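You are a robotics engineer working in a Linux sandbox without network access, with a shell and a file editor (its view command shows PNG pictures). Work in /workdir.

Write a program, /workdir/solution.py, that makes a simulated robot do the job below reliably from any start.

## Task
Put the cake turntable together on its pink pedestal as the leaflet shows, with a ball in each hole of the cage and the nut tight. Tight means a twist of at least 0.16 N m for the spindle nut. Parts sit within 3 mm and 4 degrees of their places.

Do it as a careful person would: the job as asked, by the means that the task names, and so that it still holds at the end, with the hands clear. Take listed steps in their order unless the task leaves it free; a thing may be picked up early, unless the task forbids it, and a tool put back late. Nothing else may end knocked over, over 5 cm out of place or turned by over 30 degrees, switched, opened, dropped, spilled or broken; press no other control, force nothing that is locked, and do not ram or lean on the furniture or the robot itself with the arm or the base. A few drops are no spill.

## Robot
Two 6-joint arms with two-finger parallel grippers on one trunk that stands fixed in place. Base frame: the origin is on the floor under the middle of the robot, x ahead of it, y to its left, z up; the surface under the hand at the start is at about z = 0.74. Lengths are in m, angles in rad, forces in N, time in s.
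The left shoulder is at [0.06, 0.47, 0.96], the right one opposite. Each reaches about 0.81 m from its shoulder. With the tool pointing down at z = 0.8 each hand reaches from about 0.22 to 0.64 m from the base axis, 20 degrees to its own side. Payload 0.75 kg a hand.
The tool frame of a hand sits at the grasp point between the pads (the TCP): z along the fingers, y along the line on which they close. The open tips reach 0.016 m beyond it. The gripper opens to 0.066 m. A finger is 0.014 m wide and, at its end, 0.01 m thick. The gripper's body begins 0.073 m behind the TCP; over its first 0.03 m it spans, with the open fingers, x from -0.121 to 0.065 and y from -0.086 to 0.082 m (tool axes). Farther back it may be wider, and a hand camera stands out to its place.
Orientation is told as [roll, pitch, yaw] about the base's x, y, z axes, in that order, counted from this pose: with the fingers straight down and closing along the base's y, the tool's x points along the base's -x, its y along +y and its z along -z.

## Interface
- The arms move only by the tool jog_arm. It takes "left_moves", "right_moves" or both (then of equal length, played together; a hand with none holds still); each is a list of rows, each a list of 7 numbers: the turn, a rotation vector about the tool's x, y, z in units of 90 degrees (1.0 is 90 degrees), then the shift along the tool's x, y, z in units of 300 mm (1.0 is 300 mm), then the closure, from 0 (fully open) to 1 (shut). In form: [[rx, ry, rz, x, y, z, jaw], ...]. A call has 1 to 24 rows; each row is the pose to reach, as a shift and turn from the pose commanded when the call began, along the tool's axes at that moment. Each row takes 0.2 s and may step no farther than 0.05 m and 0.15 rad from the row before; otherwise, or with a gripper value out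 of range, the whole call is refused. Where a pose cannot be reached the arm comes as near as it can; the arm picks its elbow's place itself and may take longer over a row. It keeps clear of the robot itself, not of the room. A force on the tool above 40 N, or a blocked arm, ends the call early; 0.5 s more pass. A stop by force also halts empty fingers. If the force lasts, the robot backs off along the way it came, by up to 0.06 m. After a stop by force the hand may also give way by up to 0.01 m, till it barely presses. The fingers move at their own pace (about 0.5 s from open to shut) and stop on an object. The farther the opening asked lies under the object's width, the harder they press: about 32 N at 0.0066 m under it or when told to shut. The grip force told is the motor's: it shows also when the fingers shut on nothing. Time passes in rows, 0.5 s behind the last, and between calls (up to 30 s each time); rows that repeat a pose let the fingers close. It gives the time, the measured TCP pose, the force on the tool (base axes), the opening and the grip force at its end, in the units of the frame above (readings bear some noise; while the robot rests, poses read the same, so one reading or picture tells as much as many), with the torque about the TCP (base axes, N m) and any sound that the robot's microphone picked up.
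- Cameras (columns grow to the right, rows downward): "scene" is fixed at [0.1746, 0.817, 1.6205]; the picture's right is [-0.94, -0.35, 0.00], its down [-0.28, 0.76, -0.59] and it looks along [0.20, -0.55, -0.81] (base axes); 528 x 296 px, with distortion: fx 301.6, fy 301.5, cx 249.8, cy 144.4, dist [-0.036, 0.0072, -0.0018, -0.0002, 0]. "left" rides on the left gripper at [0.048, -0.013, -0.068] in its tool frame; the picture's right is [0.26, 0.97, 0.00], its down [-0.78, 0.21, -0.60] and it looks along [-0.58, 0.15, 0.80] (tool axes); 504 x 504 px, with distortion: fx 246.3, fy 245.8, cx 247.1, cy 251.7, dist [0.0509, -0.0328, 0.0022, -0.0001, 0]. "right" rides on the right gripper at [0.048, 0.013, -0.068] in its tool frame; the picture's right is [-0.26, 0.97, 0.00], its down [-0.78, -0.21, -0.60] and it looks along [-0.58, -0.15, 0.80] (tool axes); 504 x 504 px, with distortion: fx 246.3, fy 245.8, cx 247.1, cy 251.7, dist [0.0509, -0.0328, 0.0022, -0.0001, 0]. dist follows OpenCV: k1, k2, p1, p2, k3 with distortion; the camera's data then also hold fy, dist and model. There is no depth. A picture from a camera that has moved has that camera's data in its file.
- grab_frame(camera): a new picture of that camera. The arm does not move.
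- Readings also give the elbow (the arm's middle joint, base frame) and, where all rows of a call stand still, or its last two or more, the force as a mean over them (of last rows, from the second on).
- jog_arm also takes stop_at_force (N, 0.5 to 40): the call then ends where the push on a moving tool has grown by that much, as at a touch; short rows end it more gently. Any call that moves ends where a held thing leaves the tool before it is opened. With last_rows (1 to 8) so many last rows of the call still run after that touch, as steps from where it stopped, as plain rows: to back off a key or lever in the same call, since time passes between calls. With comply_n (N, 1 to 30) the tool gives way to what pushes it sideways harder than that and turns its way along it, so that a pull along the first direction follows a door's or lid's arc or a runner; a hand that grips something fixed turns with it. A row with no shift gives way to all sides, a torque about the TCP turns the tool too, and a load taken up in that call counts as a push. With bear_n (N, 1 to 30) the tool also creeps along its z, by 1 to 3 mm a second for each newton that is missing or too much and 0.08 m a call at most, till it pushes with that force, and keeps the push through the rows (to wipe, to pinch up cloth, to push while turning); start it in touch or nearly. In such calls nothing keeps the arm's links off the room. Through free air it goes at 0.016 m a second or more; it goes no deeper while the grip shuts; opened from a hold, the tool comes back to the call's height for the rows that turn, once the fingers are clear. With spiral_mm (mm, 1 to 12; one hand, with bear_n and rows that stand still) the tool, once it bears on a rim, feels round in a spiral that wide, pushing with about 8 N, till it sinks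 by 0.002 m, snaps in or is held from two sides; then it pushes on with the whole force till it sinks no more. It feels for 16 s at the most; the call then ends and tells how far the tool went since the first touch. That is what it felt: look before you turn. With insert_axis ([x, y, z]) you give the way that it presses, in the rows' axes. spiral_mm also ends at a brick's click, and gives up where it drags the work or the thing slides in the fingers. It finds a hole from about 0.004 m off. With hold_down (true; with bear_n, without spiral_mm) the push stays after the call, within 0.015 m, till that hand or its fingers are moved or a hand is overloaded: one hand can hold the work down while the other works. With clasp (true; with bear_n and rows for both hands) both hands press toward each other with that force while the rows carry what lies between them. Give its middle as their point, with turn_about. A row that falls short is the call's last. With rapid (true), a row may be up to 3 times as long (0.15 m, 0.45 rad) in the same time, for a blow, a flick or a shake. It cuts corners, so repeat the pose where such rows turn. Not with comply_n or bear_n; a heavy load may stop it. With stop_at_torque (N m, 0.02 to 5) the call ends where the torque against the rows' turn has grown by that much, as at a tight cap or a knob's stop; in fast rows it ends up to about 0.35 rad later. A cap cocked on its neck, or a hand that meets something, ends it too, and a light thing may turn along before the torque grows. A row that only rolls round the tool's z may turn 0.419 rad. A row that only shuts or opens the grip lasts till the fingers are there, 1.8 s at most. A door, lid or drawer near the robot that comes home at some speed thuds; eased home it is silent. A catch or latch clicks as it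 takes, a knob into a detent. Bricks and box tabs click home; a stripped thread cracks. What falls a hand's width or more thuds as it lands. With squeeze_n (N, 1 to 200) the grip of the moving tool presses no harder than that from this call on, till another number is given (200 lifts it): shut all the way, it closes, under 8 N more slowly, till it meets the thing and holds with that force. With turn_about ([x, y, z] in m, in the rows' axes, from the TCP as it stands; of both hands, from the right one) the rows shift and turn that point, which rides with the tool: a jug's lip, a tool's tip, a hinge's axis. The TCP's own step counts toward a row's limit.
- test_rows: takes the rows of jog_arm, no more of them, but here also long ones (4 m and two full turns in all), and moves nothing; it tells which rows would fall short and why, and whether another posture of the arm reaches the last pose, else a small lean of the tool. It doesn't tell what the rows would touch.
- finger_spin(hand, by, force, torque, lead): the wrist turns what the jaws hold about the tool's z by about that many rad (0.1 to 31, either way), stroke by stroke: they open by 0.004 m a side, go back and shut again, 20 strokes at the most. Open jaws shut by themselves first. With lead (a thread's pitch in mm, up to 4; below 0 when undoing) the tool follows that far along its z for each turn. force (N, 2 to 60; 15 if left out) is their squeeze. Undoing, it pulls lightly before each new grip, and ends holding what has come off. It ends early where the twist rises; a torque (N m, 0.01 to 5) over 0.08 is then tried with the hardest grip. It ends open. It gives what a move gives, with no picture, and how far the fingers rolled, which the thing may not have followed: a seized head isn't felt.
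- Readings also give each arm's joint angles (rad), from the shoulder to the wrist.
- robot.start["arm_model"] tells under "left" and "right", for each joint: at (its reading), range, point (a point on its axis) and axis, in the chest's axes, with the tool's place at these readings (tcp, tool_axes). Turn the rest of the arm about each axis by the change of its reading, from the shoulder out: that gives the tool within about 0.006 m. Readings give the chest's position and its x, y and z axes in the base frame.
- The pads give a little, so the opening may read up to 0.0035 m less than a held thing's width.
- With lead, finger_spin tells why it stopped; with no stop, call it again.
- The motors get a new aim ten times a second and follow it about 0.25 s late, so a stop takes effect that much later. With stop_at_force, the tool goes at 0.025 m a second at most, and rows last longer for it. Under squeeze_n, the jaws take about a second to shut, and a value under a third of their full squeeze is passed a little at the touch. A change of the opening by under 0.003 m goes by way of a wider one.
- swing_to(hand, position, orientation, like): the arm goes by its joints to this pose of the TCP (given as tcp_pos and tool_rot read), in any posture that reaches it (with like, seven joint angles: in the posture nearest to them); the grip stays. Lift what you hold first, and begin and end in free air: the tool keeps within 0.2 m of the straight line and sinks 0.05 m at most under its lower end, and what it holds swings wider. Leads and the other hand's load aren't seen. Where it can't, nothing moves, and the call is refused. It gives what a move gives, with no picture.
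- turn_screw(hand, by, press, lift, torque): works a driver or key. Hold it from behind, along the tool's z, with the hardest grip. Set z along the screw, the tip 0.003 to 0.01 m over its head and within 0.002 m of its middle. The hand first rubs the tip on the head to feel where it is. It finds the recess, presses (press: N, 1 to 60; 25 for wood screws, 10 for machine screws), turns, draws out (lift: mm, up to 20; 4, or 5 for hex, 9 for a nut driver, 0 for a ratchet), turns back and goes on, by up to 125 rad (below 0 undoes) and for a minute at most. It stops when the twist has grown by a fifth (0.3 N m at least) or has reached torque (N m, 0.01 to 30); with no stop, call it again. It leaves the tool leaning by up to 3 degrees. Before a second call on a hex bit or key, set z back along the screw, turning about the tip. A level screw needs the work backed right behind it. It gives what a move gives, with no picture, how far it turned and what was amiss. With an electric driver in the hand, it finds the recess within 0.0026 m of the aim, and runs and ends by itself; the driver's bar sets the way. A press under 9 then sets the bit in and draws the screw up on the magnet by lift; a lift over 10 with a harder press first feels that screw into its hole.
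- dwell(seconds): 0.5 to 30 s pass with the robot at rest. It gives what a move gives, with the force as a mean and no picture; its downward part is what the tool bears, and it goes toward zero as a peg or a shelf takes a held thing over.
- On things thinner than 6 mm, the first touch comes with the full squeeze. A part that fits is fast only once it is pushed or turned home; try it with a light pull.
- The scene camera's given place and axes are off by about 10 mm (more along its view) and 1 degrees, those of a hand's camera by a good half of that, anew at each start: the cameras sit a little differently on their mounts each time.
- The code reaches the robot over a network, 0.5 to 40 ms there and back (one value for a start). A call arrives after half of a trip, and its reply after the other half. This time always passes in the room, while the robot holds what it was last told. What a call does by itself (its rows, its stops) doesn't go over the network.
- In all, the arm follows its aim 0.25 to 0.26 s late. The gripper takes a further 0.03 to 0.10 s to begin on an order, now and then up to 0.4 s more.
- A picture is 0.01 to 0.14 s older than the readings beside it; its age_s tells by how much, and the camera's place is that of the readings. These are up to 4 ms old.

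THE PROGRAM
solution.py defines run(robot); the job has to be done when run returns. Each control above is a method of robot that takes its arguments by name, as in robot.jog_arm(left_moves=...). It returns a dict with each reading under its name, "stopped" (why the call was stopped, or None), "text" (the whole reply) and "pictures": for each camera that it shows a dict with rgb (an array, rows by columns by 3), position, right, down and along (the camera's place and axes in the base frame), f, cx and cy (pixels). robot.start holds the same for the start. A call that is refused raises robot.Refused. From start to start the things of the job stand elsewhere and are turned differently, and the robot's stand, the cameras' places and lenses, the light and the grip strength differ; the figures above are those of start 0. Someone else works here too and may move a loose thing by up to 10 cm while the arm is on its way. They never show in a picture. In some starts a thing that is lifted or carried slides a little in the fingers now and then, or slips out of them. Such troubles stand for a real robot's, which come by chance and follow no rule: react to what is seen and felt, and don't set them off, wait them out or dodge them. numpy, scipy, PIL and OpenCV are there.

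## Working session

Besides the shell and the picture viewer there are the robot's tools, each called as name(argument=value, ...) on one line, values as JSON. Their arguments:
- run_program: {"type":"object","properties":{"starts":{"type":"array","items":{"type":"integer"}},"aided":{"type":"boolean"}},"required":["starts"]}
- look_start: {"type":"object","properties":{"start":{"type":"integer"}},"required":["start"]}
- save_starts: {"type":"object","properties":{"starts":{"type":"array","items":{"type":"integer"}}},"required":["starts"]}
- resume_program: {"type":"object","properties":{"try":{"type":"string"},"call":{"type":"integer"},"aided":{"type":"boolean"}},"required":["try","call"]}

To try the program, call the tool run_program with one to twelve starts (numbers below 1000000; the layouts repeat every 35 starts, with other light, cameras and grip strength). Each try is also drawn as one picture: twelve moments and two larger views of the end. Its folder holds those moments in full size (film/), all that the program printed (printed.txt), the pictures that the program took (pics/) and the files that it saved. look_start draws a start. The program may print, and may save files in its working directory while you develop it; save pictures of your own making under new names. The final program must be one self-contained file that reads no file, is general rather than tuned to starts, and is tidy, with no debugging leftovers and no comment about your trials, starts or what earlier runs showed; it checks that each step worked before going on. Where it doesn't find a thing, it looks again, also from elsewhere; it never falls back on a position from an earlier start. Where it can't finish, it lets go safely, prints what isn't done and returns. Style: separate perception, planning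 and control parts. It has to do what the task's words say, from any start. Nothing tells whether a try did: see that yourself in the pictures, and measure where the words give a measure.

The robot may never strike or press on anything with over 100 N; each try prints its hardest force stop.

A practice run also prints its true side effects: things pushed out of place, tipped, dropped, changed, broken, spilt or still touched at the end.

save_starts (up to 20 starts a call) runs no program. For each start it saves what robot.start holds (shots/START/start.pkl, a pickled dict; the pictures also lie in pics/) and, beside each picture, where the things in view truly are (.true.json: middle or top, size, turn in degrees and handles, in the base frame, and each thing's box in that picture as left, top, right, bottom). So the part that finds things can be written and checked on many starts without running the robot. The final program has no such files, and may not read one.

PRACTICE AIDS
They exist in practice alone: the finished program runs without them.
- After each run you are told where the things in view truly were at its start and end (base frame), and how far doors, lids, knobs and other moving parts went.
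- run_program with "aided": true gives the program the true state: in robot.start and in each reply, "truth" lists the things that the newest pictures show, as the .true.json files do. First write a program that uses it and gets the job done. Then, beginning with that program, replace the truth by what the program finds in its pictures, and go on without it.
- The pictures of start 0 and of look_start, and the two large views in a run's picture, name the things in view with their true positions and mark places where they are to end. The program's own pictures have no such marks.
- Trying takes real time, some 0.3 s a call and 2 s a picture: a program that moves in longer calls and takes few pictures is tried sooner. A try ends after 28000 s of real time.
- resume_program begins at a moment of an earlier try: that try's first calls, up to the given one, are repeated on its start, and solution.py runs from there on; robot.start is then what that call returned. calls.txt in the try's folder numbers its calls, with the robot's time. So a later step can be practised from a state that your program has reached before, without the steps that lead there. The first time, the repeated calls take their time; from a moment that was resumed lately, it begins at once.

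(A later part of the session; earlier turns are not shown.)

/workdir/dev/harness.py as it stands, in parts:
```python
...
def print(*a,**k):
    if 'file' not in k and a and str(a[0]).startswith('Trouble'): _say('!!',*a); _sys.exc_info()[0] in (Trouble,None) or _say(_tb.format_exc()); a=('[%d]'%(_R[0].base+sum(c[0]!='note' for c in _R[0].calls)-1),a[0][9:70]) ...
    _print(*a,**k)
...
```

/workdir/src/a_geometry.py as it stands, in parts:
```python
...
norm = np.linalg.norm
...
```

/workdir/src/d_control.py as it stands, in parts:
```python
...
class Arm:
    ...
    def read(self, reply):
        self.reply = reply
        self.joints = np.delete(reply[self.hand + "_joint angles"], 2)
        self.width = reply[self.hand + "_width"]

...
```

run_program(starts=[171,172,174,176,179,189,191,192,199,177])

```text
start 171: the program ran to its end; ended at 1114 s after 657 calls; force stops 0; side effects: none; picture: runs/031_start171/film.png
truly, at the start (base frame, m): turntable pedestal middle [0.444, 0.29, 0.794], turned 1.0 degrees; brass bush middle [0.365, 0.451, 0.765], turned -74.0 degrees; ball cage middle [0.38, 0.01, 0.753], turned -90.0 degrees; steel ball middle [0.575, -0.195, 0.749], turned 32.0 degrees; steel ball middle [0.264, -0.054, 0.749], turned -101.0 degrees; steel ball middle [0.496, -0.256, 0.749], turned -2.0 degrees; steel ball middle [0.387, -0.227, 0.749], turned -135.0 degrees; steel ball middle [0.554, -0.068, 0.753], turned -132.0 degrees; steel ball middle [0.417, -0.105, 0.753], turned 137.0 degrees; bearing disc middle [0.54, 0.01, 0.754], turned -90.0 degrees; turntable platter middle [0.505, 0.565, 0.789], turned -90.0 degrees; spindle nut middle [0.283, 0.323, 0.746], turned -86.0 degrees; bearing tray middle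 [0.46, -0.045, 0.746], turned -90.0 degrees; turntable leaflet middle [0.742, 0.26, 0.873], turned -90.0 degrees
truly, at the end (base frame, m): turntable pedestal middle [0.446, 0.289, 0.794], turned 1.0 degrees; turntable platter middle [0.446, 0.289, 0.839], turned -132.0 degrees; platter tray middle [0.46, 0.565, 0.772], turned -90.0 degrees
[81] the left arm stopped short (stopped in row 17 (left hand): th ok 14

start 172: the program ran to its end; ended at 1115 s after 668 calls; force stops 0; side effects: none; picture: runs/031_start172/film.png
truly, at the start (base frame, m): turntable pedestal middle [0.487, 0.266, 0.794], turned -8.0 degrees; brass bush middle [0.313, 0.352, 0.761], turned -105.0 degrees; ball cage middle [0.38, 0.06, 0.753], turned -90.0 degrees; steel ball middle [0.286, 0.186, 0.749], turned 26.0 degrees; steel ball middle [0.516, -0.114, 0.753], turned 142.0 degrees; steel ball middle [0.272, -0.149, 0.749], turned -31.0 degrees; steel ball middle [0.433, -0.192, 0.749], turned 115.0 degrees; steel ball middle [0.587, -0.113, 0.753], turned -23.0 degrees; steel ball middle [0.362, -0.115, 0.753], turned 141.0 degrees; bearing disc middle [0.55, 0.068, 0.754], turned 164.0 degrees; turntable platter middle [0.379, 0.684, 0.763], turned -29.0 degrees; spindle nut middle [0.316, 0.244, 0.746], turned -69.0 degrees; bearing tray middle [0.46, 0.005, 0.746], turned -90.0 degrees
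truly, at the end (base frame, m): turntable pedestal middle [0.488, 0.266, 0.794], turned -8.0 degrees; turntable platter middle [0.488, 0.266, 0.839], turned -61.0 degrees; platter tray middle [0.46, 0.615, 0.772], turned -90.0 degrees
[330] the disc is not where it was. ok 14

start 174: the program ran to its end; ended at 1043 s after 652 calls; force stops 0; side effects: none; picture: runs/031_start174/film.png
truly, at the start (base frame, m): turntable pedestal middle [0.485, 0.306, 0.794], turned 6.0 degrees; brass bush middle [0.429, 0.488, 0.765], turned -125.0 degrees; ball cage middle [0.38, 0.06, 0.753], turned -90.0 degrees; steel ball middle [0.315, -0.062, 0.753], turned -35.0 degrees; steel ball middle [0.614, 0.217, 0.749], turned 38.0 degrees; steel ball middle [0.367, 0.163, 0.749], turned 91.0 degrees; steel ball middle [0.398, -0.178, 0.749], turned 174.0 degrees; steel ball middle [0.42, -0.09, 0.754], turned -52.0 degrees; steel ball middle [0.277, -0.102, 0.749], turned -176.0 degrees; bearing disc middle [0.54, 0.06, 0.754], turned -90.0 degrees; turntable platter middle [0.394, 0.687, 0.763], turned -108.0 degrees; spindle nut middle [0.296, 0.239, 0.746], turned -178.0 degrees; bearing tray middle [0.46, 0.005, 0.746], turned -90.0 degrees; platter tray middle [0.452, 0.599, 0.772], turned -92.0 degrees; turntable leaflet middle [0.748, 0.291, 0.873], turned -90.0 degrees
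truly, at the end (base frame, m): turntable pedestal middle [0.485, 0.306, 0.794], turned 6.0 degrees; ball cage middle [0.485, 0.306, 0.804], turned -62.0 degrees; bearing disc middle [0.486, 0.307, 0.824], turned -65.0 degrees; turntable platter middle [0.485, 0.306, 0.839], turned -140.0 degrees; platter tray middle [0.452, 0.599, 0.772], turned -92.0 degrees
[214] the fingers met something beside the ball. ok 14

start 176: the program ran to its end; ended at 817 s after 403 calls; force stops 8, the hardest at 54 N; side effects: none; picture: runs/031_start176/film.png
truly, at the start (base frame, m): turntable pedestal middle [0.395, 0.276, 0.794], turned 76.0 degrees; brass bush middle [0.537, 0.221, 0.761], turned 44.0 degrees; ball cage middle [0.4, 0.007, 0.753], turned 93.0 degrees; steel ball middle [0.475, 0.136, 0.749], turned 46.0 degrees; steel ball middle [0.274, 0.131, 0.749], turned 54.0 degrees; steel ball middle [0.367, -0.084, 0.753], turned 73.0 degrees; steel ball middle [0.473, -0.238, 0.749], turned 59.0 degrees; steel ball middle [0.312, -0.247, 0.749], turned -1.0 degrees; steel ball middle [0.574, 0.144, 0.749], turned -110.0 degrees; bearing disc middle [0.563, -0.014, 0.754], turned 6.0 degrees; turntable platter middle [0.49, 0.561, 0.789], turned -90.0 degrees; spindle nut middle [0.305, 0.444, 0.75], turned 151.0 degrees; bearing tray middle [0.46, -0.045, 0.746], turned -90.0 degrees
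truly, at the end (base frame, m): turntable pedestal middle [0.395, 0.276, 0.794], turned 76.0 degrees; ball cage middle [0.395, 0.275, 0.804], turned 106.0 degrees; bearing disc middle [0.395, 0.275, 0.824], turned 86.0 degrees; turntable platter middle [0.492, 0.56, 0.789], turned -89.0 degrees; spindle nut middle [0.307, 0.443, 0.75], turned 151.0 degrees; platter tray middle [0.447, 0.56, 0.772], turned -89.0 degrees
[310] the left arm stopped short (stopped in row 6 (left hand): the [321] the left arm stopped short (stopped in row 5 (left hand): the [332] the left arm stopped short (stopped in row 5 (left hand): the [343] the left arm stopped short (stopped in row 5 (left hand): the [357] the left arm stopped short (stopped in row 4 (left hand): the [371] the left arm stopped short (stopped in row 5 (left hand): the [385] the left arm stopped short (stopped in row 5 (left hand): the [399] the left arm stopped short (stopped in row 4 (left hand): the FAILED 12 starting the nut

start 179: the program ran to its end; ended at 1079 s after 552 calls; force stops 0; side effects: none; picture: runs/031_start179/film.png
truly, at the start (base frame, m): turntable pedestal middle [0.346, 0.298, 0.794], turned 158.0 degrees; brass bush middle [0.51, 0.305, 0.761], turned -46.0 degrees; ball cage middle [0.359, 0.006, 0.753], turned -16.0 degrees; steel ball middle [0.498, -0.233, 0.749], turned -92.0 degrees; steel ball middle [0.276, -0.125, 0.749], turned 179.0 degrees; steel ball middle [0.319, -0.142, 0.753], turned 78.0 degrees; steel ball middle [0.383, 0.154, 0.749], turned 108.0 degrees; steel ball middle [0.537, -0.235, 0.749], turned -90.0 degrees; steel ball middle [0.352, -0.248, 0.749], turned -50.0 degrees; bearing disc middle [0.538, -0.022, 0.754], turned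 -170.0 degrees; turntable platter middle [0.498, 0.573, 0.789], turned -90.0 degrees; spindle nut middle [0.599, 0.287, 0.746], turned 160.0 degrees; bearing tray middle [0.46, -0.045, 0.746], turned -90.0 degrees
truly, at the end (base frame, m): turntable pedestal middle [0.347, 0.298, 0.794], turned 158.0 degrees; ball cage middle [0.346, 0.297, 0.804], turned 16.0 degrees; steel ball middle [0.335, 0.251, 0.804], turned -42.0 degrees; steel ball middle [0.3, 0.284, 0.804], turned -1.0 degrees; bearing disc middle [0.346, 0.297, 0.824], turned -123.0 degrees; turntable platter middle [0.498, 0.573, 0.789], turned -90.0 degrees; spindle nut middle [0.343, 0.29, 0.85], turned 32.0 degrees; platter tray middle [0.453, 0.572, 0.772], turned -90.0 degrees
[399] the nut is not where it was. [425] no nut can be found. [447] there is no room to set the platter aside. [467] no nut can be found. [489] there is no room to set the platter aside. [509] no nut can be found. [531] there is no room to set the platter aside. [551] no nut can be found. FAILED 12 starting the nut

start 189: the program ran to its end; ended at 1119 s after 576 calls; force stops 0; side effects: none; picture: runs/031_start189/film.png
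truly, at the start (base frame, m): turntable pedestal middle [0.4, 0.291, 0.794], turned -169.0 degrees; brass bush middle [0.576, 0.292, 0.761], turned -58.0 degrees; ball cage middle [0.38, 0.01, 0.753], turned -90.0 degrees; steel ball middle [0.595, -0.132, 0.753], turned -63.0 degrees; steel ball middle [0.358, -0.131, 0.753], turned -93.0 degrees; steel ball middle [0.482, -0.257, 0.749], turned -108.0 degrees; steel ball middle [0.31, -0.166, 0.753], turned 21.0 degrees; steel ball middle [0.317, 0.152, 0.749], turned 17.0 degrees; steel ball middle [0.359, -0.226, 0.749], turned 6.0 degrees; bearing disc middle [0.54, 0.01, 0.754], turned -90.0 degrees; turntable platter middle [0.491, 0.584, 0.789], turned -87.0 degrees; spindle nut middle [0.293, 0.592, 0.75], turned 11.0 degrees; bearing tray middle [0.46, -0.045, 0.746], turned -90.0 degrees
truly, at the end (base frame, m): turntable pedestal middle [0.4, 0.291, 0.794], turned -169.0 degrees; brass bush middle [0.4, 0.29, 0.816], turned -49.0 degrees; ball cage middle [0.4, 0.291, 0.804], turned -58.0 degrees; bearing disc middle [0.4, 0.29, 0.824], turned 7.0 degrees; turntable platter middle [0.491, 0.584, 0.789], turned -87.0 degrees; spindle nut middle [0.4, 0.279, 0.849], turned -168.0 degrees; platter tray middle [0.446, 0.581, 0.772], turned -86.0 degrees
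[423] the nut is not where it was. [449] no nut can be found. [471] there is no room to set the platter aside. [491] no nut can be found. [513] there is no room to set the platter aside. [533] no nut can be found. [555] there is no room to set the platter aside. [575] no nut can be found. FAILED 12 starting the nut

start 191: the program ran to its end; ended at 1150 s after 674 calls; force stops 0; side effects: none; picture: runs/031_start191/film.png
truly, at the start (base frame, m): turntable pedestal middle [0.458, 0.209, 0.794], turned 3.0 degrees; brass bush middle [0.608, 0.267, 0.761], turned 113.0 degrees; ball cage middle [0.38, -0.04, 0.753], turned -90.0 degrees; steel ball middle [0.386, 0.083, 0.749], turned 116.0 degrees; steel ball middle [0.537, 0.089, 0.749], turned -87.0 degrees; steel ball middle [0.484, 0.089, 0.749], turned -12.0 degrees; steel ball middle [0.432, -0.294, 0.749], turned -60.0 degrees; steel ball middle [0.556, -0.162, 0.753], turned 118.0 degrees; steel ball middle [0.503, -0.147, 0.753], turned 11.0 degrees; bearing disc middle [0.544, -0.028, 0.754], turned 22.0 degrees; turntable platter middle [0.373, 0.512, 0.763], turned 87.0 degrees; spindle nut middle [0.351, 0.337, 0.746], turned -168.0 degrees; bearing tray middle [0.46, -0.095, 0.746], turned -90.0 degrees; turntable leaflet middle [0.742, 0.21, 0.873], turned -90.0 degrees; platter tray middle [0.457, 0.53, 0.772], turned -88.0 degrees
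truly, at the end (base frame, m): turntable pedestal middle [0.459, 0.209, 0.794], turned 3.0 degrees; ball cage middle [0.459, 0.21, 0.804], turned -62.0 degrees; bearing disc middle [0.46, 0.209, 0.824], turned 118.0 degrees; turntable platter middle [0.46, 0.209, 0.839], turned 86.0 degrees; platter tray middle [0.457, 0.53, 0.772], turned -88.0 degrees
[631] there is no clear way for the hand. [631] there is no clear way for the hand. ok 14

start 192: the program ran to its end; ended at 1092 s after 640 calls; force stops 0; side effects: none; picture: runs/031_start192/film.png
truly, at the start (base frame, m): turntable pedestal middle [0.363, 0.071, 0.794], turned 132.0 degrees; brass bush middle [0.539, 0.036, 0.761], turned 57.0 degrees; ball cage middle [0.38, -0.19, 0.753], turned -90.0 degrees; steel ball middle [0.586, -0.427, 0.749], turned -37.0 degrees; steel ball middle [0.518, -0.408, 0.749], turned 73.0 degrees; steel ball middle [0.279, -0.164, 0.749], turned -170.0 degrees; steel ball middle [0.531, -0.351, 0.753], turned -80.0 degrees; steel ball middle [0.598, -0.322, 0.753], turned 3.0 degrees; bearing disc middle [0.54, -0.19, 0.754], turned -90.0 degrees; turntable platter middle [0.505, 0.365, 0.789], turned -90.0 degrees; spindle nut middle [0.264, 0.312, 0.746], turned -166.0 degrees; platter tray middle [0.46, 0.365, 0.772], turned -90.0 degrees; bearing tray middle [0.46, -0.245, 0.746], turned -90.0 degrees; turntable leaflet middle [0.742, 0.06, 0.873], turned -90.0 degrees
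truly, at the end (base frame, m): turntable pedestal middle [0.363, 0.07, 0.794], turned 132.0 degrees; ball cage middle [0.364, 0.07, 0.804], turned -109.0 degrees; turntable platter middle [0.363, 0.07, 0.839], turned -138.0 degrees; platter tray middle [0.456, 0.368, 0.772], turned -90.0 degrees; bearing tray middle [0.462, -0.245, 0.746], turned -90.0 degrees
ok 14

start 199: the program ran to its end; ended at 1215 s after 728 calls; force stops 1, the hardest at 40 N; side effects: none; picture: runs/031_start199/film.png
truly, at the start (base frame, m): turntable pedestal middle [0.369, 0.228, 0.794], turned -2.0 degrees; brass bush middle [0.347, 0.648, 0.765], turned -37.0 degrees; ball cage middle [0.375, -0.004, 0.753], turned -160.0 degrees; steel ball middle [0.563, -0.086, 0.753], turned 36.0 degrees; steel ball middle [0.564, 0.122, 0.749], turned 162.0 degrees; steel ball middle [0.559, -0.232, 0.749], turned -118.0 degrees; steel ball middle [0.522, 0.224, 0.749], turned 138.0 degrees; steel ball middle [0.587, -0.126, 0.753], turned -13.0 degrees; steel ball middle [0.38, -0.216, 0.749], turned 150.0 degrees; bearing disc middle [0.54, 0.01, 0.754], turned -90.0 degrees; turntable platter middle [0.38, 0.488, 0.763], turned -1.0 degrees; bearing tray middle [0.46, -0.045, 0.746], turned -90.0 degrees
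truly, at the end (base frame, m): turntable platter middle [0.37, 0.227, 0.839], turned -25.0 degrees; platter tray middle [0.448, 0.576, 0.772], turned -90.0 degrees
[174] the left arm stopped short (stopped in row 1 (left hand): the [379] no nut can be found. ok 14

start 177: the program ran to its end; ended at 544 s after 211 calls; force stops 0; side effects: none; picture: runs/031_start177/film.png
truly, at the start (base frame, m): turntable pedestal middle [0.463, 0.338, 0.794], turned -103.0 degrees; brass bush middle [0.285, 0.387, 0.761], turned -7.0 degrees; ball cage middle [0.38, 0.06, 0.753], turned -90.0 degrees; steel ball middle [0.423, -0.177, 0.749], turned -124.0 degrees; steel ball middle [0.491, 0.185, 0.749], turned 6.0 degrees; steel ball middle [0.262, 0.062, 0.749], turned -57.0 degrees; steel ball middle [0.302, -0.178, 0.749], turned 4.0 degrees; steel ball middle [0.462, -0.198, 0.749], turned -99.0 degrees; steel ball middle [0.426, 0.201, 0.749], turned 5.0 degrees; bearing disc middle [0.54, 0.06, 0.754], turned -90.0 degrees; turntable platter middle [0.417, 0.724, 0.763], turned -107.0 degrees; spindle nut middle [0.318, 0.203, 0.746], turned 29.0 degrees; bearing tray middle [0.46, 0.005, 0.746], turned -90.0 degrees; turntable leaflet middle [0.742, 0.31, 0.873], turned -90.0 degrees
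truly, at the end (base frame, m): turntable pedestal middle [0.463, 0.338, 0.794], turned -103.0 degrees; brass bush middle [0.285, 0.387, 0.761], turned -7.0 degrees; ball cage middle [0.38, 0.06, 0.753], turned -90.0 degrees; steel ball middle [0.423, -0.177, 0.749], turned -124.0 degrees; steel ball middle [0.491, 0.185, 0.749], turned 6.0 degrees; steel ball middle [0.262, 0.062, 0.749], turned -57.0 degrees; steel ball middle [0.302, -0.178, 0.749], turned 4.0 degrees; steel ball middle [0.462, -0.198, 0.749], turned -99.0 degrees; steel ball middle [0.426, 0.201, 0.749], turned 5.0 degrees; bearing disc middle [0.54, 0.06, 0.754], turned -90.0 degrees; turntable platter middle [0.417, 0.724, 0.763], turned -107.0 degrees; spindle nut middle [0.318, 0.203, 0.746], turned 29.0 degrees; platter tray middle [0.455, 0.626, 0.772], turned -89.0 degrees
[52] the bush is not where it was. [68] the bush is not where it was. [83] the bush is not where it was. [98] the bush is not where it was. [127] the bush is not where it was. [155] no bush can be found. [182] the platter is not where it was. [209] the bush is not where it was. FAILED 2 the bush
```

```bash
cd /workdir; for r in 176; do grep -n "STEP 12" runs/031_start$r/dev.txt; sed -n '/STEP 12/,$p' runs/031_start$r/dev.txt | head -40 | cut -c1-220; done; grep -n "^ *30[5-9]\|^ *310" runs/031_start176/calls.txt | cut -c1-300
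```

```text
388:304 STEP 12 starting the nut
304 STEP 12 starting the nut
305   l move [304.2, 448.8, 817.2] lean 0.00 miss [-0.9, 0.4, -0.9] w 44.1 
306   fit nut [304.6, 447.1, 744.1] moved [-0.1, -0.3, 0.1] tilt [-0.6, -0.1] 0.792 38
307   l move [304.6, 447.1, 787.3] lean 0.00 miss [-2.5, 0.9, -1.4] w 44.1 
308   fit nut [304.4, 446.9, 744.0] moved [-0.3, -0.3, -0.1] tilt [-1.2, -1.5] 0.833 40
309   l move [304.4, 446.9, 770.5] lean 0.00 miss [-1.8, 0.4, -1.0] w 44.1 
310 !! Trouble: the left arm stopped short (stopped in row 6 (left hand): the force on the tool passed its limit at 40 N (the readings are from after the stop); the commanded pose is now the measured one).
311   l move [302.8, 447.2, 808.2] lean 0.00 miss [1.0, -0.0, 2.6] w 43.7 
313   l move [304.4, 446.9, 817.2] lean 0.00 miss [-2.3, 0.2, -1.4] w 43.7 
314   fit nut [305.1, 446.5, 744.3] moved [-0.4, -0.4, 0.3] tilt [-0.7, -0.6] 0.708 34
315   l move [305.1, 446.5, 787.5] lean 0.00 miss [-1.8, 0.2, -0.6] w 43.7 
316   fit nut [305.0, 446.7, 744.4] moved [-0.4, -0.5, 0.2] tilt [-0.5, -1.8] 0.729 35
317   l move [305.0, 446.7, 770.9] lean 0.00 miss [-0.4, -0.3, -1.5] w 43.7 
318   l move [305.0, 446.7, 762.6] lean 0.00 miss [0.6, -0.4, 5.1] w 42.4 
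319   l move [305.0, 446.7, 778.6] lean 0.00 miss [0.2, 0.5, -0.9] w 43.6 
320   l move [305.0, 446.7, 768.6] lean 0.00 miss [2.8, 0.3, -0.4] w 43.1 
321 !! Trouble: the left arm stopped short (stopped in row 5 (left hand): the force on the tool passed its limit at 42 N (the readings are from after the stop); the commanded pose is now the measured one).
322   l move [308.3, 446.7, 808.1] lean 0.01 miss [3.6, -0.1, 5.5] w 44.0 
324   l move [305.0, 446.7, 817.6] lean 0.00 miss [-1.3, 0.2, -1.3] w 44.0 
325   fit nut [306.2, 446.0, 744.4] moved [-0.5, -0.0, -0.0] tilt [-1.3, -0.4] 0.812 39
326   l move [306.2, 446.0, 787.6] lean 0.00 miss [-1.9, -0.2, -1.9] w 44.0 
327   fit nut [305.9, 445.8, 744.3] moved [-0.5, 0.1, -0.1] tilt [-1.0, -0.2] 0.792 38
328   l move [305.9, 445.8, 770.8] lean 0.00 miss [0.3, -0.1, -0.1] w 44.0 
329   l move [305.9, 445.8, 762.5] lean 0.00 miss [0.5, -0.3, 5.6] w 44.0 
330   l move [305.9, 445.8, 778.5] lean 0.00 miss [-0.3, -0.3, -1.5] w 44.1 
331   l move [305.9, 445.8, 768.5] lean 0.00 miss [0.3, -0.4, -0.8] w 43.8 
332 !! Trouble: the left arm stopped short (stopped in row 5 (left hand): the force on the tool passed its limit at 54 N (the readings are from after the stop); the commanded pose is now the measured one).
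333   l move [306.8, 445.4, 808.2] lean 0.01 miss [3.3, -0.4, 6.1] w 43.8 
335   l move [305.9, 445.8, 817.5] lean 0.00 miss [-0.7, -0.1, 0.8] w 43.8 
336   fit nut [306.5, 446.0, 744.3] moved [-0.6, 0.0, 0.0] tilt [-1.4, -0.1] 0.896 43
337   l move [306.5, 446.0, 787.5] lean 0.00 miss [-0.8, -0.1, -1.3] w 43.8 
338   fit nut [306.3, 445.8, 744.1] moved [-0.4, 0.1, -0.2] tilt [-1.2, -0.5] 0.833 40
339   l move [306.3, 445.8, 770.7] lean 0.00 miss [-1.3, 0.4, -0.5] w 43.8 
340   l move [306.3, 445.8, 762.3] lean 0.00 miss [-0.6, 0.6, 5.6] w 43.5 
341   l move [306.3, 445.8, 778.3] lean 0.00 miss [0.0, -0.0, -2.4] w 43.9 
342   l move [306.3, 445.8, 768.3] lean 0.00 miss [1.9, -0.2, -0.4] w 43.7 
343 !! Trouble: the left arm stopped short (stopped in row 5 (left hand): the force on the tool passed its limit at 40 N (the readings are from after the stop); the commanded pose is now the measured one).
344   l move [308.4, 445.5, 808.0] lean 0.01 miss [4.0, -0.4, 6.7] w 43.8 
346   l move [306.3, 445.8, 817.3] lean 0.00 miss [-1.0, -0.1, -1.2] w 43.8 
347   fit nut [306.6, 445.9, 744.5] moved [-0.1, -0.6, 0.4] tilt [0.3, -0.4] 0.792 38
305:305 627.2 s jog_arm
306:306 627.2 s grab_frame
307:307 629.0 s jog_arm
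308:308 629.0 s grab_frame
309:309 630.8 s jog_arm
310:310 632.6 s jog_arm
```

```bash
cd /workdir; for r in 179 189; do echo == $r; sed -n '/STEP 12/,/!!/p' runs/031_start$r/dev.txt | cut -c1-200; done
```

```text
== 179
354 STEP 12 starting the nut
355   l move [589.7, 290.9, 813.2] lean 0.00 miss [1.0, -0.9, 2.0] w 43.8 
356   fit nut [590.7, 291.4, 739.8] moved [-0.3, 0.3, -0.2] tilt [-0.7, 1.7] 0.771 37
357   l move [590.7, 291.4, 783.0] lean 0.00 miss [2.0, -0.4, 2.7] w 43.8 
358   fit nut [591.1, 291.3, 739.9] moved [-0.1, 0.2, 0.0] tilt [-0.9, 1.2] 0.667 32
359   l move [591.1, 291.3, 766.4] lean 0.00 miss [-0.8, 0.4, -0.4] w 43.8 
360   l move [591.1, 291.3, 758.1] lean 0.00 miss [-0.6, 0.3, -0.6] w 43.8 
361   l jaw 0 w 26.4 33.4 
362   l move [591.1, 291.3, 798.1] lean 0.00 miss [-1.2, 0.7, -5.0] w 26.4 
364   l move [338.6, 300.0, 897.6] lean 0.00 miss [1.6, -1.2, 1.4] w 26.4 
365   fit nut [339.8, 299.1, 881.2] moved [-0.4, 0.5, -0.5] tilt [27.2, 30.2] 0.618 21
365   held nut [-1.2, 0.1, 18.2] [-5.3, -41.8, -999.1] at [339.8, 299.1, 881.2] [27.2, 30.2]
365   fit turntable [338.2, 300.7, 741.6] moved [-0.1, 0.3, 0.7] tilt [1.3, -16.3] 0.928 103
366   l move [338.8, 298.1, 880.8] lean 0.00 miss [1.2, -1.1, 0.1] w 26.4 
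367   fit nut [339.3, 297.2, 861.9] moved [-0.2, 0.1, -0.7] tilt [28.5, 37.8] 0.676 23
367   held nut [-1.4, 0.2, 18.9] [-19.1, -45.3, -998.8] at [339.3, 297.2, 861.9] [28.5, 37.8]
367   fit turntable [338.2, 300.4, 741.3] moved [-0.1, 1.3, -0.4] tilt [1.7, -14.9] 0.9 90
368   l move [339.2, 297.7, 874.1] lean 0.00 miss [-0.7, 0.1, -1.1] w 26.4 
369   l move [339.2, 297.7, 871.1] lean 0.00 miss [-0.0, -0.3, 0.2] w 26.4 
370   l move [339.2, 297.7, 864.3] lean 0.00 miss [0.7, -0.3, 2.8] w 26.4 
371   nudge [-0.0, -0.0, -5.0] [342.0, 295.7, 865.5]
372   roll 2.373 -> 2.382 wind 0.09 -0.07 [341.2, 294.7, 865.0] w 26.4 
373   roll 2.128 -> 2.140 wind 0.11 0.07 [340.7, 293.9, 865.0] w 26.4 
374   roll 1.902 -> 1.916 wind 0.12 0.03 [339.4, 293.2, 864.6] w 26.4 
375   roll 1.686 -> 1.696 wind 0.09 -0.01 [338.6, 292.3, 864.6] w 26.4 
376   roll 1.448 -> 1.457 wind 0.09 -0.02 [337.2, 291.3, 864.4] w 26.4 
377   roll 1.203 -> 1.218 wind 0.13 0.2 [337.2, 290.9, 864.4] w 26.4 
378   roll 0.992 -> 0.997 wind 0.05 -0.01 [335.8, 290.6, 864.4] w 26.4 
379   roll 0.722 -> 0.744 wind 0.18 0.24 [335.8, 289.8, 864.4] w 26.5 
380   roll 0.555 -> 0.567 wind 0.11 0.06 [334.6, 289.8, 864.4] w 26.5 
381   roll 0.328 -> 0.342 wind 0.12 0.21 [334.2, 290.0, 864.2] w 26.6 
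382   roll 0.114 -> 0.131 wind 0.15 0.13 [335.4, 290.8, 864.2] w 26.4 
383   roll -0.082 -> -0.079 wind 0.04 0.01 [336.1, 291.1, 864.2] w 26.4 
384   roll -0.352 -> -0.339 wind 0.11 0.04 [338.1, 292.4, 864.2] w 26.3 
385   roll -0.575 -> -0.569 wind 0.06 0.13 [338.0, 292.5, 863.9] w 26.3 
386   roll -0.839 -> -0.829 wind 0.09 0.08 [338.4, 293.4, 863.2] w 26.3 
387   roll -1.077 -> -1.068 wind 0.09 0.11 [338.7, 294.0, 863.2] w 26.3 
388   roll -1.321 -> -1.312 wind 0.09 0.12 [338.7, 294.0, 863.2] w 26.3 
389   roll -1.565 -> -1.559 wind 0.07 -0.04 [339.2, 294.0, 863.2] w 26.3 
390   roll -1.828 -> -1.817 wind 0.10 0.08 [339.2, 294.0, 863.2] w 26.3 
391   roll -2.063 -> -2.056 wind 0.07 0.02 [339.2, 294.0, 863.2] w 26.3 
392   roll -2.322 -> -2.316 wind 0.06 0.11 [339.3, 294.0, 863.2] w 26.3 
393   roll -2.585 -> -2.573 wind 0.11 0.07 [339.3, 294.0, 863.2] w 26.3 
394   roll -2.700 -> -2.683 wind 0.14 0.11 [339.6, 293.8, 863.2] w 26.3 
395   roll -2.683 -> -2.688 wind -0.02 -0.05 [339.6, 293.8, 863.2] w 26.3 
396   nudge [0.0, 0.0, 4.0] [338.4, 295.3, 863.2]
397   l jaw 0.044 w 44.2 0.1 
398   l move [339.1, 297.7, 908.3] lean 0.00 miss [0.1, 0.9, 1.4] w 44.2 
399   fit turntable [338.9, 300.2, 741.4] moved [0.6, 1.1, 0.2] tilt [1.4, -2.7] 0.872 102
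399   fit nut [338.4, 300.5, 847.3] moved [-0.7, 0.6, 1.4] tilt [10.9, -0.1] 0.396 19
399 !! Trouble: the nut is not where it was.
== 189
359 STEP 12 starting the nut
360   l move [289.9, 594.4, 817.2] lean 0.00 miss [-1.6, -0.5, -0.9] w 44.2 
361   fit nut [288.5, 593.9, 744.5] moved [-1.0, -0.0, 0.5] tilt [-0.7, -0.3] 0.854 41
362   l move [288.5, 593.9, 787.7] lean 0.00 miss [-1.3, -0.2, -1.1] w 44.2 
363   fit nut [288.4, 594.1, 744.4] moved [-0.8, 0.1, -0.1] tilt [-1.5, -0.1] 0.812 39
364   l move [288.4, 594.1, 771.0] lean 0.00 miss [-0.9, -0.4, -0.3] w 44.2 
365   l move [288.4, 594.1, 762.6] lean 0.00 miss [-1.0, -0.6, -0.5] w 44.2 
366   l jaw 0 w 26.2 31.6 
367   l move [288.4, 594.1, 802.6] lean 0.00 miss [1.6, 1.3, 3.0] w 26.2 
368   l move [349.0, 600.0, 796.7] lean 0.00 miss [-0.2, -1.3, -0.6] w 26.2 
369   fit nut [351.8, 598.7, 777.9] moved [1.8, 0.4, -0.4] tilt [-2.5, -50.2] 0.735 25
369   held nut [-2.8, 0.5, 18.0] [6.7, -55.8, -998.4] at [351.8, 598.7, 777.9] [-2.5, -50.2]
370   l move [347.2, 600.0, 774.1] lean 0.00 miss [-1.3, -1.5, -1.1] w 26.2 
371   l move [347.2, 600.0, 766.1] lean 0.00 miss [-1.0, -0.3, -1.2] w 26.2 
372   l move [347.2, 600.0, 761.1] lean 0.00 miss [-1.5, -0.5, 0.3] w 26.2 
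373   l jaw 0.044 w 44.4 0.0 
374   l move [347.2, 600.0, 806.1] lean 0.00 miss [-1.4, -0.1, -0.3] w 44.4 
375   l move [350.0, 600.0, 817.2] lean 0.00 miss [-0.8, 0.0, -0.0] w 44.4 
376   fit nut [347.5, 599.8, 744.3] moved [-0.8, -0.0, 0.3] tilt [-0.6, -0.1] 0.833 40
377   l move [347.5, 599.8, 787.5] lean 0.00 miss [-1.0, -0.4, -1.0] w 44.4 
378   fit nut [347.3, 599.9, 744.3] moved [-0.9, 0.1, 0.1] tilt [-0.8, 0.3] 0.688 33
379   l move [347.3, 599.9, 770.9] lean 0.00 miss [-0.9, 0.3, -1.0] w 44.4 
380   l move [347.3, 599.9, 762.5] lean 0.00 miss [-0.3, 0.6, 0.7] w 44.4 
381   l jaw 0 w 26.2 32.2 
382   l move [347.3, 599.9, 802.5] lean 0.00 miss [-0.2, 0.2, 0.8] w 26.2 
384   l move [397.6, 292.6, 898.6] lean 0.00 miss [-1.8, 1.2, -0.7] w 26.2 
385   fit nut [395.8, 293.9, 879.9] moved [-0.7, 0.7, 0.7] tilt [-18.8, 16.5] 0.559 19
385   held nut [-1.4, 0.2, 18.2] [-33.3, 6.0, -999.4] at [395.8, 293.9, 879.9] [-18.8, 16.5]
385   fit turntable [398.5, 293.3, 741.4] moved [1.1, 0.5, 0.7] tilt [-4.5, -14.0] 0.917 100
386   l move [399.2, 290.9, 880.6] lean 0.00 miss [0.3, 0.0, 0.3] w 26.2 
387   fit nut [399.3, 292.0, 861.3] moved [-0.1, 0.2, -1.0] tilt [-41.0, 60.6] 0.588 20
387   held nut [-1.6, 0.2, 19.2] [-71.3, -7.9, -997.4] at [399.3, 292.0, 861.3] [-41.0, 60.6]
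387   fit turntable [398.7, 293.3, 741.3] moved [0.6, 1.3, -0.1] tilt [-5.6, -13.8] 0.929 104
388   l move [399.5, 290.4, 874.5] lean 0.00 miss [-1.2, 1.1, -0.8] w 26.2 
389   l move [399.5, 290.4, 871.5] lean 0.00 miss [-0.3, -1.0, -0.1] w 26.2 
390   l move [399.5, 290.4, 887.5] lean 0.00 miss [-0.8, -1.1, 0.4] w 26.2 
391   l move [399.5, 290.4, 877.5] lean 0.00 miss [-0.1, -1.5, 0.7] w 26.2 
392   l move [399.5, 290.4, 871.5] lean 0.00 miss [-1.1, -0.1, -1.0] w 26.2 
393   l move [399.5, 290.4, 864.7] lean 0.00 miss [0.7, -0.6, 3.3] w 26.2 
394   nudge [-0.0, -0.0, -5.0] [402.1, 288.8, 866.9]
395   roll 2.397 -> 2.407 wind 0.10 0.01 [402.3, 287.4, 866.9] w 26.1 
396   roll 2.162 -> 2.173 wind 0.11 0.01 [401.9, 285.4, 867.0] w 26.1 
397   roll 1.933 -> 1.948 wind 0.13 0.0 [401.1, 284.0, 867.0] w 26.1 
398   roll 1.726 -> 1.738 wind 0.11 0.0 [400.8, 283.4, 867.0] w 26.1 
399   roll 1.500 -> 1.513 wind 0.12 0.13 [400.1, 282.4, 866.9] w 26.1 
400   roll 1.283 -> 1.297 wind 0.12 0.04 [398.8, 281.8, 866.7] w 26.2 
401   roll 1.071 -> 1.086 wind 0.14 0.15 [397.9, 281.0, 866.7] w 26.2 
402   roll 0.868 -> 0.890 wind 0.19 0.26 [397.9, 280.8, 866.7] w 26.2 
403   roll 0.706 -> 0.716 wind 0.10 0.04 [397.4, 280.7, 866.7] w 26.5 
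404   roll 0.469 -> 0.485 wind 0.14 0.22 [396.5, 280.7, 866.2] w 26.5 
405   roll 0.271 -> 0.286 wind 0.13 0.21 [397.2, 280.9, 865.9] w 26.6 
406   roll 0.065 -> 0.075 wind 0.10 0.04 [398.3, 282.9, 865.9] w 26.6 
407   roll -0.170 -> -0.166 wind 0.05 0.09 [399.4, 283.2, 865.9] w 26.5 
408   roll -0.440 -> -0.431 wind 0.09 0.05 [400.1, 284.5, 865.9] w 26.5 
409   roll -0.685 -> -0.677 wind 0.08 0.07 [400.1, 284.5, 865.9] w 26.5 
410   roll -0.936 -> -0.930 wind 0.07 0.03 [399.8, 284.3, 865.1] w 26.5 
411   roll -1.196 -> -1.187 wind 0.09 0.06 [399.3, 285.0, 864.6] w 26.5 
412   roll -1.440 -> -1.431 wind 0.09 0.02 [399.3, 285.0, 864.6] w 26.5 
413   roll -1.684 -> -1.674 wind 0.10 0.01 [399.6, 284.8, 864.6] w 26.5 
414   roll -1.919 -> -1.915 wind 0.05 0.0 [399.6, 284.8, 864.6] w 26.5 
415   roll -2.189 -> -2.185 wind 0.05 -0.01 [399.5, 284.5, 864.6] w 26.5 
416   roll -2.459 -> -2.447 wind 0.11 0.05 [399.6, 284.8, 864.6] w 26.5 
417   roll -2.682 -> -2.669 wind 0.12 0.05 [399.6, 284.8, 864.6] w 26.5 
418   roll -2.700 -> -2.683 wind 0.15 0.18 [399.8, 284.7, 865.4] w 26.5 
419   roll -2.683 -> -2.684 wind 0.01 0.1 [399.8, 284.7, 865.4] w 26.5 
420   nudge [0.0, 0.0, 4.0] [399.6, 285.3, 865.9]
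421   l jaw 0.044 w 44.4 0.1 
422   l move [399.5, 290.4, 908.7] lean 0.00 miss [-0.9, -0.7, 0.5] w 44.4 
423   fit turntable [399.1, 292.8, 741.4] moved [0.9, 0.8, 0.1] tilt [-1.8, -7.7] 0.924 110
423   fit nut [399.2, 290.1, 848.8] moved [0.3, -2.0, 3.0] tilt [4.1, -3.5] 0.25 12
423 !! Trouble: the nut is not where it was.
```

```bash
cd /workdir; export OMP_NUM_THREADS=1 OPENBLAS_NUM_THREADS=1; cat dev/vf.py | head -60; SZ=500 NC=3 python3 dev/vf.py 031_start179:365:300 031_start179:367:300 031_start179:399:300 031_start189:385:300 031_start189:387:300 031_start189:423:300
```

```text
# vf.py RUN:CALL[:W[:gamma]] ... -> view/a.png : pictures with the fits that followed
from off2 import *
SH={v.name:v for v in list(globals().values()) if isinstance(v,Shape)}
_C={}
def pics(run):
    if run in _C: return _C[run]
    L=load(run); st=unpack(L[0][2]); out={}; n=-1; last=st; cur=None
    base=0
    try: base=int(open(f'/workdir/runs/{run}/dev.txt').readline().split()[0])
    except Exception: pass
    for name,kw,r in L:
        if name=='note':
            if cur is not None and kw=='fit': cur['fits'].append(r)
            continue
        n+=1
        if name=='grab_frame': cur=out[n+base]=dict(hand=kw['camera'],shot=r,last=last,fits=[])
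        elif 'time' in r: last=r
    _C[run]=out; return out
def getpic(run,call):
    O=pics(run); e=O[call]; h=e['hand']; s=-1 if h=='left' else 1
    shot=unpack(e['shot'])['pictures'][h]
    cam=Camera(shot,Kinematics([.06,-.47*s,.96],s),np.delete(e['last'][h+'_joint angles'],2))
    f=e['fits'][0] if e['fits'] else next((x['fits'][0] for x in O.values() if x['fits'] and x['hand']==h),None)
    if f: cam.mount=cam.by_fingers=f['mount']; cam.gains=f['gains']; cam.chain.errors=f['errors']; cam.told=f['told']
    p=Picture(cam,shot,e['last'][h+'_width']); p.fits=[(SH[f['name']],p.place@f['rel'],f) for f in e['fits'] if f['name'] in SH]; p.truth=e['shot'].get('truth'); return p
if __name__=='__main__':
    ims=[]; size=int(__import__('os').environ.get('SZ',450))
    for a in sys.argv[1:]:
        a=a.split(':'); p=getpic(a[0],int(a[1])); w=float(a[2]) if len(a)>2 else 504; g=float(a[3]) if len(a)>3 else .8
        c=(252,252) if w>=500 or not p.fits else px(p,p.fits[0][1][:3,3]+p.fits[0][0].height/2*UP)
        if len(a)>5: c=(float(a[4]),float(a[5]))
        items=[] if g<0 else [(s,pl,(0,255,0)) for s,pl,_ in p.fits]
        im=zoom(p,items,c,w,size,abs(g)); cv2.putText(im,a[0][-8:]+':'+a[1],(4,14),0,.45,(0,255,255)); ims.append(im)
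    n=min(len(ims),int(__import__('os').environ.get('NC',3)))
    while len(ims)%n: ims.append(0*ims[0])
    cv2.imwrite('/workdir/view/a.png',np.vstack([np.hstack(ims[i:i+n]) for i in range(0,len(ims),n)]))
```

View /workdir/view/a.png

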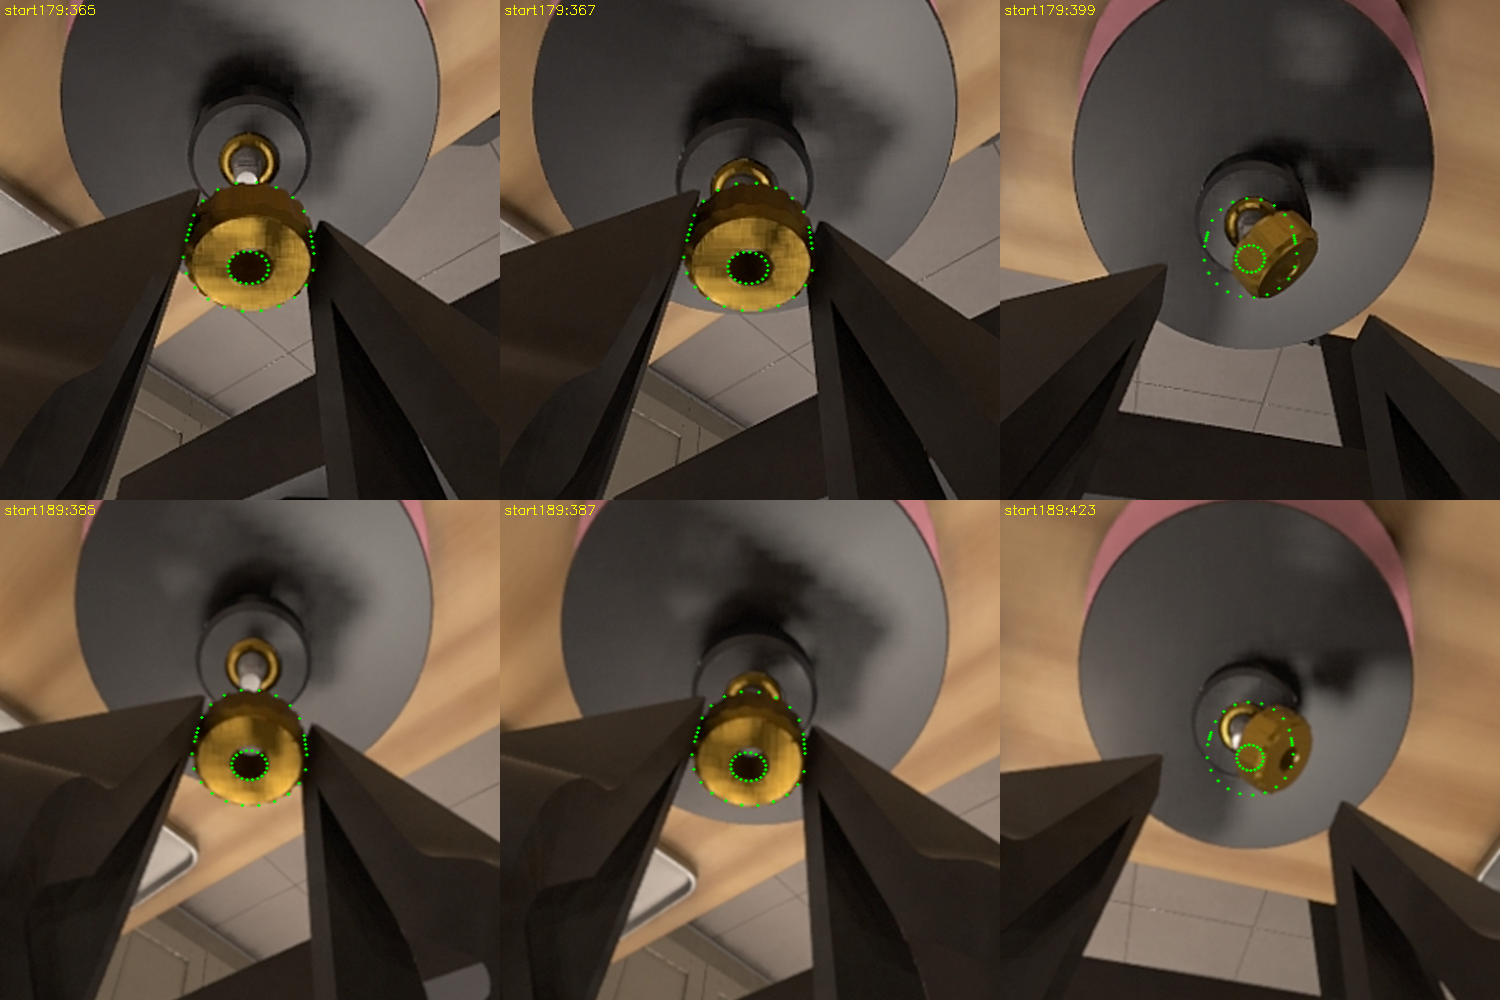

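```bash
cd /workdir; cat > dev/t50.py <<'E'
import glob,re,sys,numpy as np
for f in sorted(glob.glob('runs/02[679]_*/dev.txt')+glob.glob('runs/03*/dev.txt')):
    L=open(f).read().split('\n')
    i=next((k for k,l in enumerate(L) if 'starting the nut' in l),None)
    if i is None: continue
    j=next((k for k in range(i,len(L)) if 'nudge' in L[k]),None)
    if j is None: continue
    V=lambda l:[np.array(eval(x)) for x in re.findall(r'\[[^\]]*\]',l)]
    last=V(L[j-1]); prev=V(L[j-2]); nud=V(L[j])[1]
    rolls=[]
    k=j+1
    while 'roll' in L[k]: rolls.append(V(L[k])[0]); k+=1
    rolls=np.array(rolls)-last[0]
    held=[V(l) for l in L[i:j] if 'held nut' in l and 'NONE' not in l]
    tt=[V(l) for l in L[i:j] if 'fit turntable' in l][-1]
    after=[l for l in L[k:k+6] if 'fit nut' in l or '!!' in l]
    print(f[5:-8].ljust(14),'tgt',last[0][:2].round(0),'prev',prev[1],'last',last[1],'nud',(nud-last[0]).round(1),'wander %.1f'%np.linalg.norm(rolls[:,:2],axis=1).max(),'endz %.1f'%rolls[-1][2],'tilt',held[-1][3] if held else None,'FAIL' if any('!!' in l for l in after) else '')
E
python3 dev/t50.py; grep -n "NUT_START\|THREAD_TOP\|NUT_SEAT\|^PITCH\|STROKE" src/[abc]*.py
```

```text
026_start38    tgt [497. 298.] prev [ 0.4 -0.7  0.7] last [-0.8  1.3 -1. ] nud [-0.8  1.3 -1.6] wander 2.2 endz -2.9 tilt [23.8 33.2] 
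026_start77    tgt [446. 101.] prev [-0.5 -0.3  0.6] last [0.1 0.4 2.2] nud [ 0.3  1.6 -1.7] wander 2.5 endz -2.5 tilt [46.3  4.6] 
026_start81    tgt [439. 249.] prev [-0.7  0.1  0.1] last [ 0.3  0.5 -0.9] nud [ 0.5  0.4 -1. ] wander 2.9 endz -2.0 tilt [-4.3 58.7] 
026_start82    tgt [435. 141.] prev [-0.4  0.4 -1.3] last [0.7 1.1 1.5] nud [1.  0.8 0.9] wander 4.6 endz -4.1 tilt [-14.4 -33.7] 
026_start91    tgt [566. 206.] prev [0.5 0.2 1.4] last [-0.1 -0.3  2.1] nud [-0.6 -0.9 -1.2] wander 3.3 endz -2.9 tilt [-37.  -31.5] 
026_start92    tgt [360. 287.] prev [ 0.1 -0.3 -0.3] last [-0.4  0.9 -0.3] nud [-0.4  0.9 -0.8] wander 1.1 endz -1.5 tilt [-47.7  41.4] 
026_start96    tgt [382. 280.] prev [ 0.6  0.1 -0.2] last [ 0.5  1.9 -0.2] nud [ 0.8  1.3 -0.7] wander 2.3 endz -2.4 tilt [-10.9  95.6] 
027_start110   tgt [508. 186.] prev [-0.4 -0.5 -0.3] last [ 0.2  0.8 -1. ] nud [-0.1  1.  -1.5] wander 3.2 endz -2.5 tilt [-47.1  58.5] 
027_start125   tgt [519. 147.] prev [ 0.1 -0.7  0.8] last [-0.1 -0.5  2.5] nud [-0.7  0.4 -1.4] wander 2.6 endz -1.9 tilt [-41.4   8.1] 
027_start131   tgt [383. 281.] prev [-0.6 -0.   0.1] last [0.7 0.5 0.3] nud [ 1.3  1.  -0.2] wander 2.5 endz -2.6 tilt [-28.6  45.2] 
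027_start138   tgt [476. 151.] prev [0.8 0.2 0.5] last [-0.4  0.6  2.8] nud [0.  1.2 2.7] wander 2.3 endz -1.5 tilt [-59.9  70.9] 
027_start37    tgt [469. 332.] prev [ 0.1  0.4 -0.9] last [0.9 0.1 0.8] nud [ 0.7  0.2 -1.1] wander 1.1 endz -2.9 tilt [-15.6 -19.8] 
027_start39    tgt [340. 299.] prev [-0.6 -0.2 -0.1] last [0.8 0.1 0.3] nud [ 0.4  1.1 -1.6] wander 2.0 endz -3.0 tilt [ 19.  -10.9] 
027_start41    tgt [476. 150.] prev [ 0.6 -0.4 -1.3] last [-0.9  0.7 -0.1] nud [-0.2  0.3 -1.5] wander 1.6 endz -2.6 tilt [-28.6  -5.4] 
027_start43    tgt [364. 167.] prev [ 0.5 -0.4  0.4] last [0.4 0.3 0.2] nud [ 0.1  0.7 -1.2] wander 2.9 endz -1.9 tilt [-44.1  79.8] 
027_start45    tgt [433. 126.] prev [-0.7  0.  -0.7] last [-0.7  0.  -1.6] nud [-0.4 -0.3 -1.6] wander 2.9 endz -2.4 tilt [ 7.6 -7.7] 
027_start48    tgt [539. 229.] prev [-0.3 -0.8  0.9] last [0.4 0.7 2.2] nud [1.3 0.2 1.9] wander 2.5 endz -3.5 tilt [27.7  4.1] 
027_start59    tgt [371. 230.] prev [-0.7  0.  -0.1] last [-0.9  0.2 -0.9] nud [-0.6 -0.1 -0.9] wander 0.8 endz -1.7 tilt [-64.5  15.6] 
029_start140   tgt [343. 262.] prev [ 0.2  0.3 -0.2] last [ 0.8  0.2 -0.3] nud [ 0.9  0.2 -1.2] wander 1.8 endz -3.4 tilt [-2.3 56.9] 
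029_start155   tgt [486. 279.] prev [ 0.6  0.9 -0. ] last [-0.   0.4  2.3] nud [ 0.7  1.4 -0.2] wander 3.4 endz -2.0 tilt [-58.7 -42.7] 
029_start158   tgt [476. 197.] prev [-0.4  0.9 -0. ] last [ 0.1 -0.6  0.7] nud [-0.1 -0.5  0.1] wander 2.0 endz -2.3 tilt [-33.8  59.6] 
029_start159   tgt [455. 245.] prev [-0.4 -0.9 -0.3] last [ 0.8  1.6 -0.3] nud [ 1.   1.5 -0.3] wander 1.8 endz -1.8 tilt [-67.7  -3.2] 
029_start163   tgt [432. 215.] prev [-0.9 -0.1 -1.2] last [0.5 0.3 1.6] nud [ 0.9  0.4 -0.2] wander 1.1 endz -1.7 tilt [-39.5  26. ] 
029_start165   tgt [496. 228.] prev [-0.2 -0.1 -0.3] last [ 0.3 -0.8  1. ] nud [-0.5 -0.3 -2.6] wander 1.2 endz -3.1 tilt [-61.8  22. ] 
029_start167   tgt [486. 356.] prev [-0.2 -0.4  0.3] last [ 0.7  0.1 -0.4] nud [ 0.6  0.1 -0.5] wander 1.4 endz -2.2 tilt [-55.3  48.2] 
029_start168   tgt [324.  68.] prev [ 0.8 -0.6 -0.2] last [0.3 0.2 2.8] nud [-0.6 -0.2 -0.5] wander 7.7 endz -3.9 tilt [-34.8  14.9] 
029_start169   tgt [412. 130.] prev [-0.1 -1.   0.4] last [ 0.3 -0.1  1.9] nud [ 0.  -0.1 -1.1] wander 1.3 endz -2.9 tilt [-25.1  23.7] 
031_start171   tgt [441. 291.] prev [-0.7  0.1 -0.2] last [ 0.  -0.1  2. ] nud [ 1.3 -0.7  0.9] wander 4.6 endz -3.2 tilt [-75.2   2.8] 
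031_start172   tgt [486. 257.] prev [-0.5 -0.8 -0. ] last [-0.3  0.1  1.4] nud [-0.2  0.6 -1.3] wander 4.0 endz -3.2 tilt [-19.1 -24.5] 
031_start174   tgt [485. 308.] prev [-0.4 -0.5 -0.4] last [-0.8 -0.4 -0.1] nud [-0.1 -0.8 -0.9] wander 1.9 endz -2.3 tilt [-48.1 -19.3] 
031_start179   tgt [339. 298.] prev [-0.  -0.3  0.2] last [ 0.7 -0.3  2.8] nud [ 2.8 -2.   1.2] wander 9.2 endz -1.1 tilt [28.5 37.8] FAIL
031_start189   tgt [400. 290.] prev [-1.1 -0.1 -1. ] last [ 0.7 -0.6  3.3] nud [ 2.6 -1.6  2.2] wander 10.2 endz 0.7 tilt [-41.   60.6] FAIL
031_start191   tgt [460. 209.] prev [-0.3 -0.6  0.3] last [-0.6 -1.  -0.2] nud [-0.2 -1.3 -0.3] wander 1.6 endz -2.2 tilt [-70.8  23.4] 
031_start192   tgt [361.  70.] prev [ 0.3 -0.2  0.5] last [-0.1 -0.7  0.7] nud [ 0.3 -0.7 -0.2] wander 1.6 endz -1.7 tilt [9.6 8.6] 
031_start199   tgt [369. 231.] prev [-0.4  0.6 -0.8] last [ 0.5 -0.1  0.3] nud [ 0.4  0.3 -0.2] wander 2.6 endz -1.2 tilt [-30.9  84.7] 
src/b_perception.py:103:NUT_SEAT, NUT_START, THREAD_TOP = 0.0975, 0.1057, 0.109
src/b_perception.py:104:PITCH = 0.00125
src/b_perception.py:112:PEDESTAL = Shape("pedestal", [(0.085, 0, 0.0078), (0.0645, 0.047, RACE), (0.005, RACE, THREAD_TOP)])
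src/c_planning.py:29:STROKE = 2.7  # the wrist's roll to either side
```

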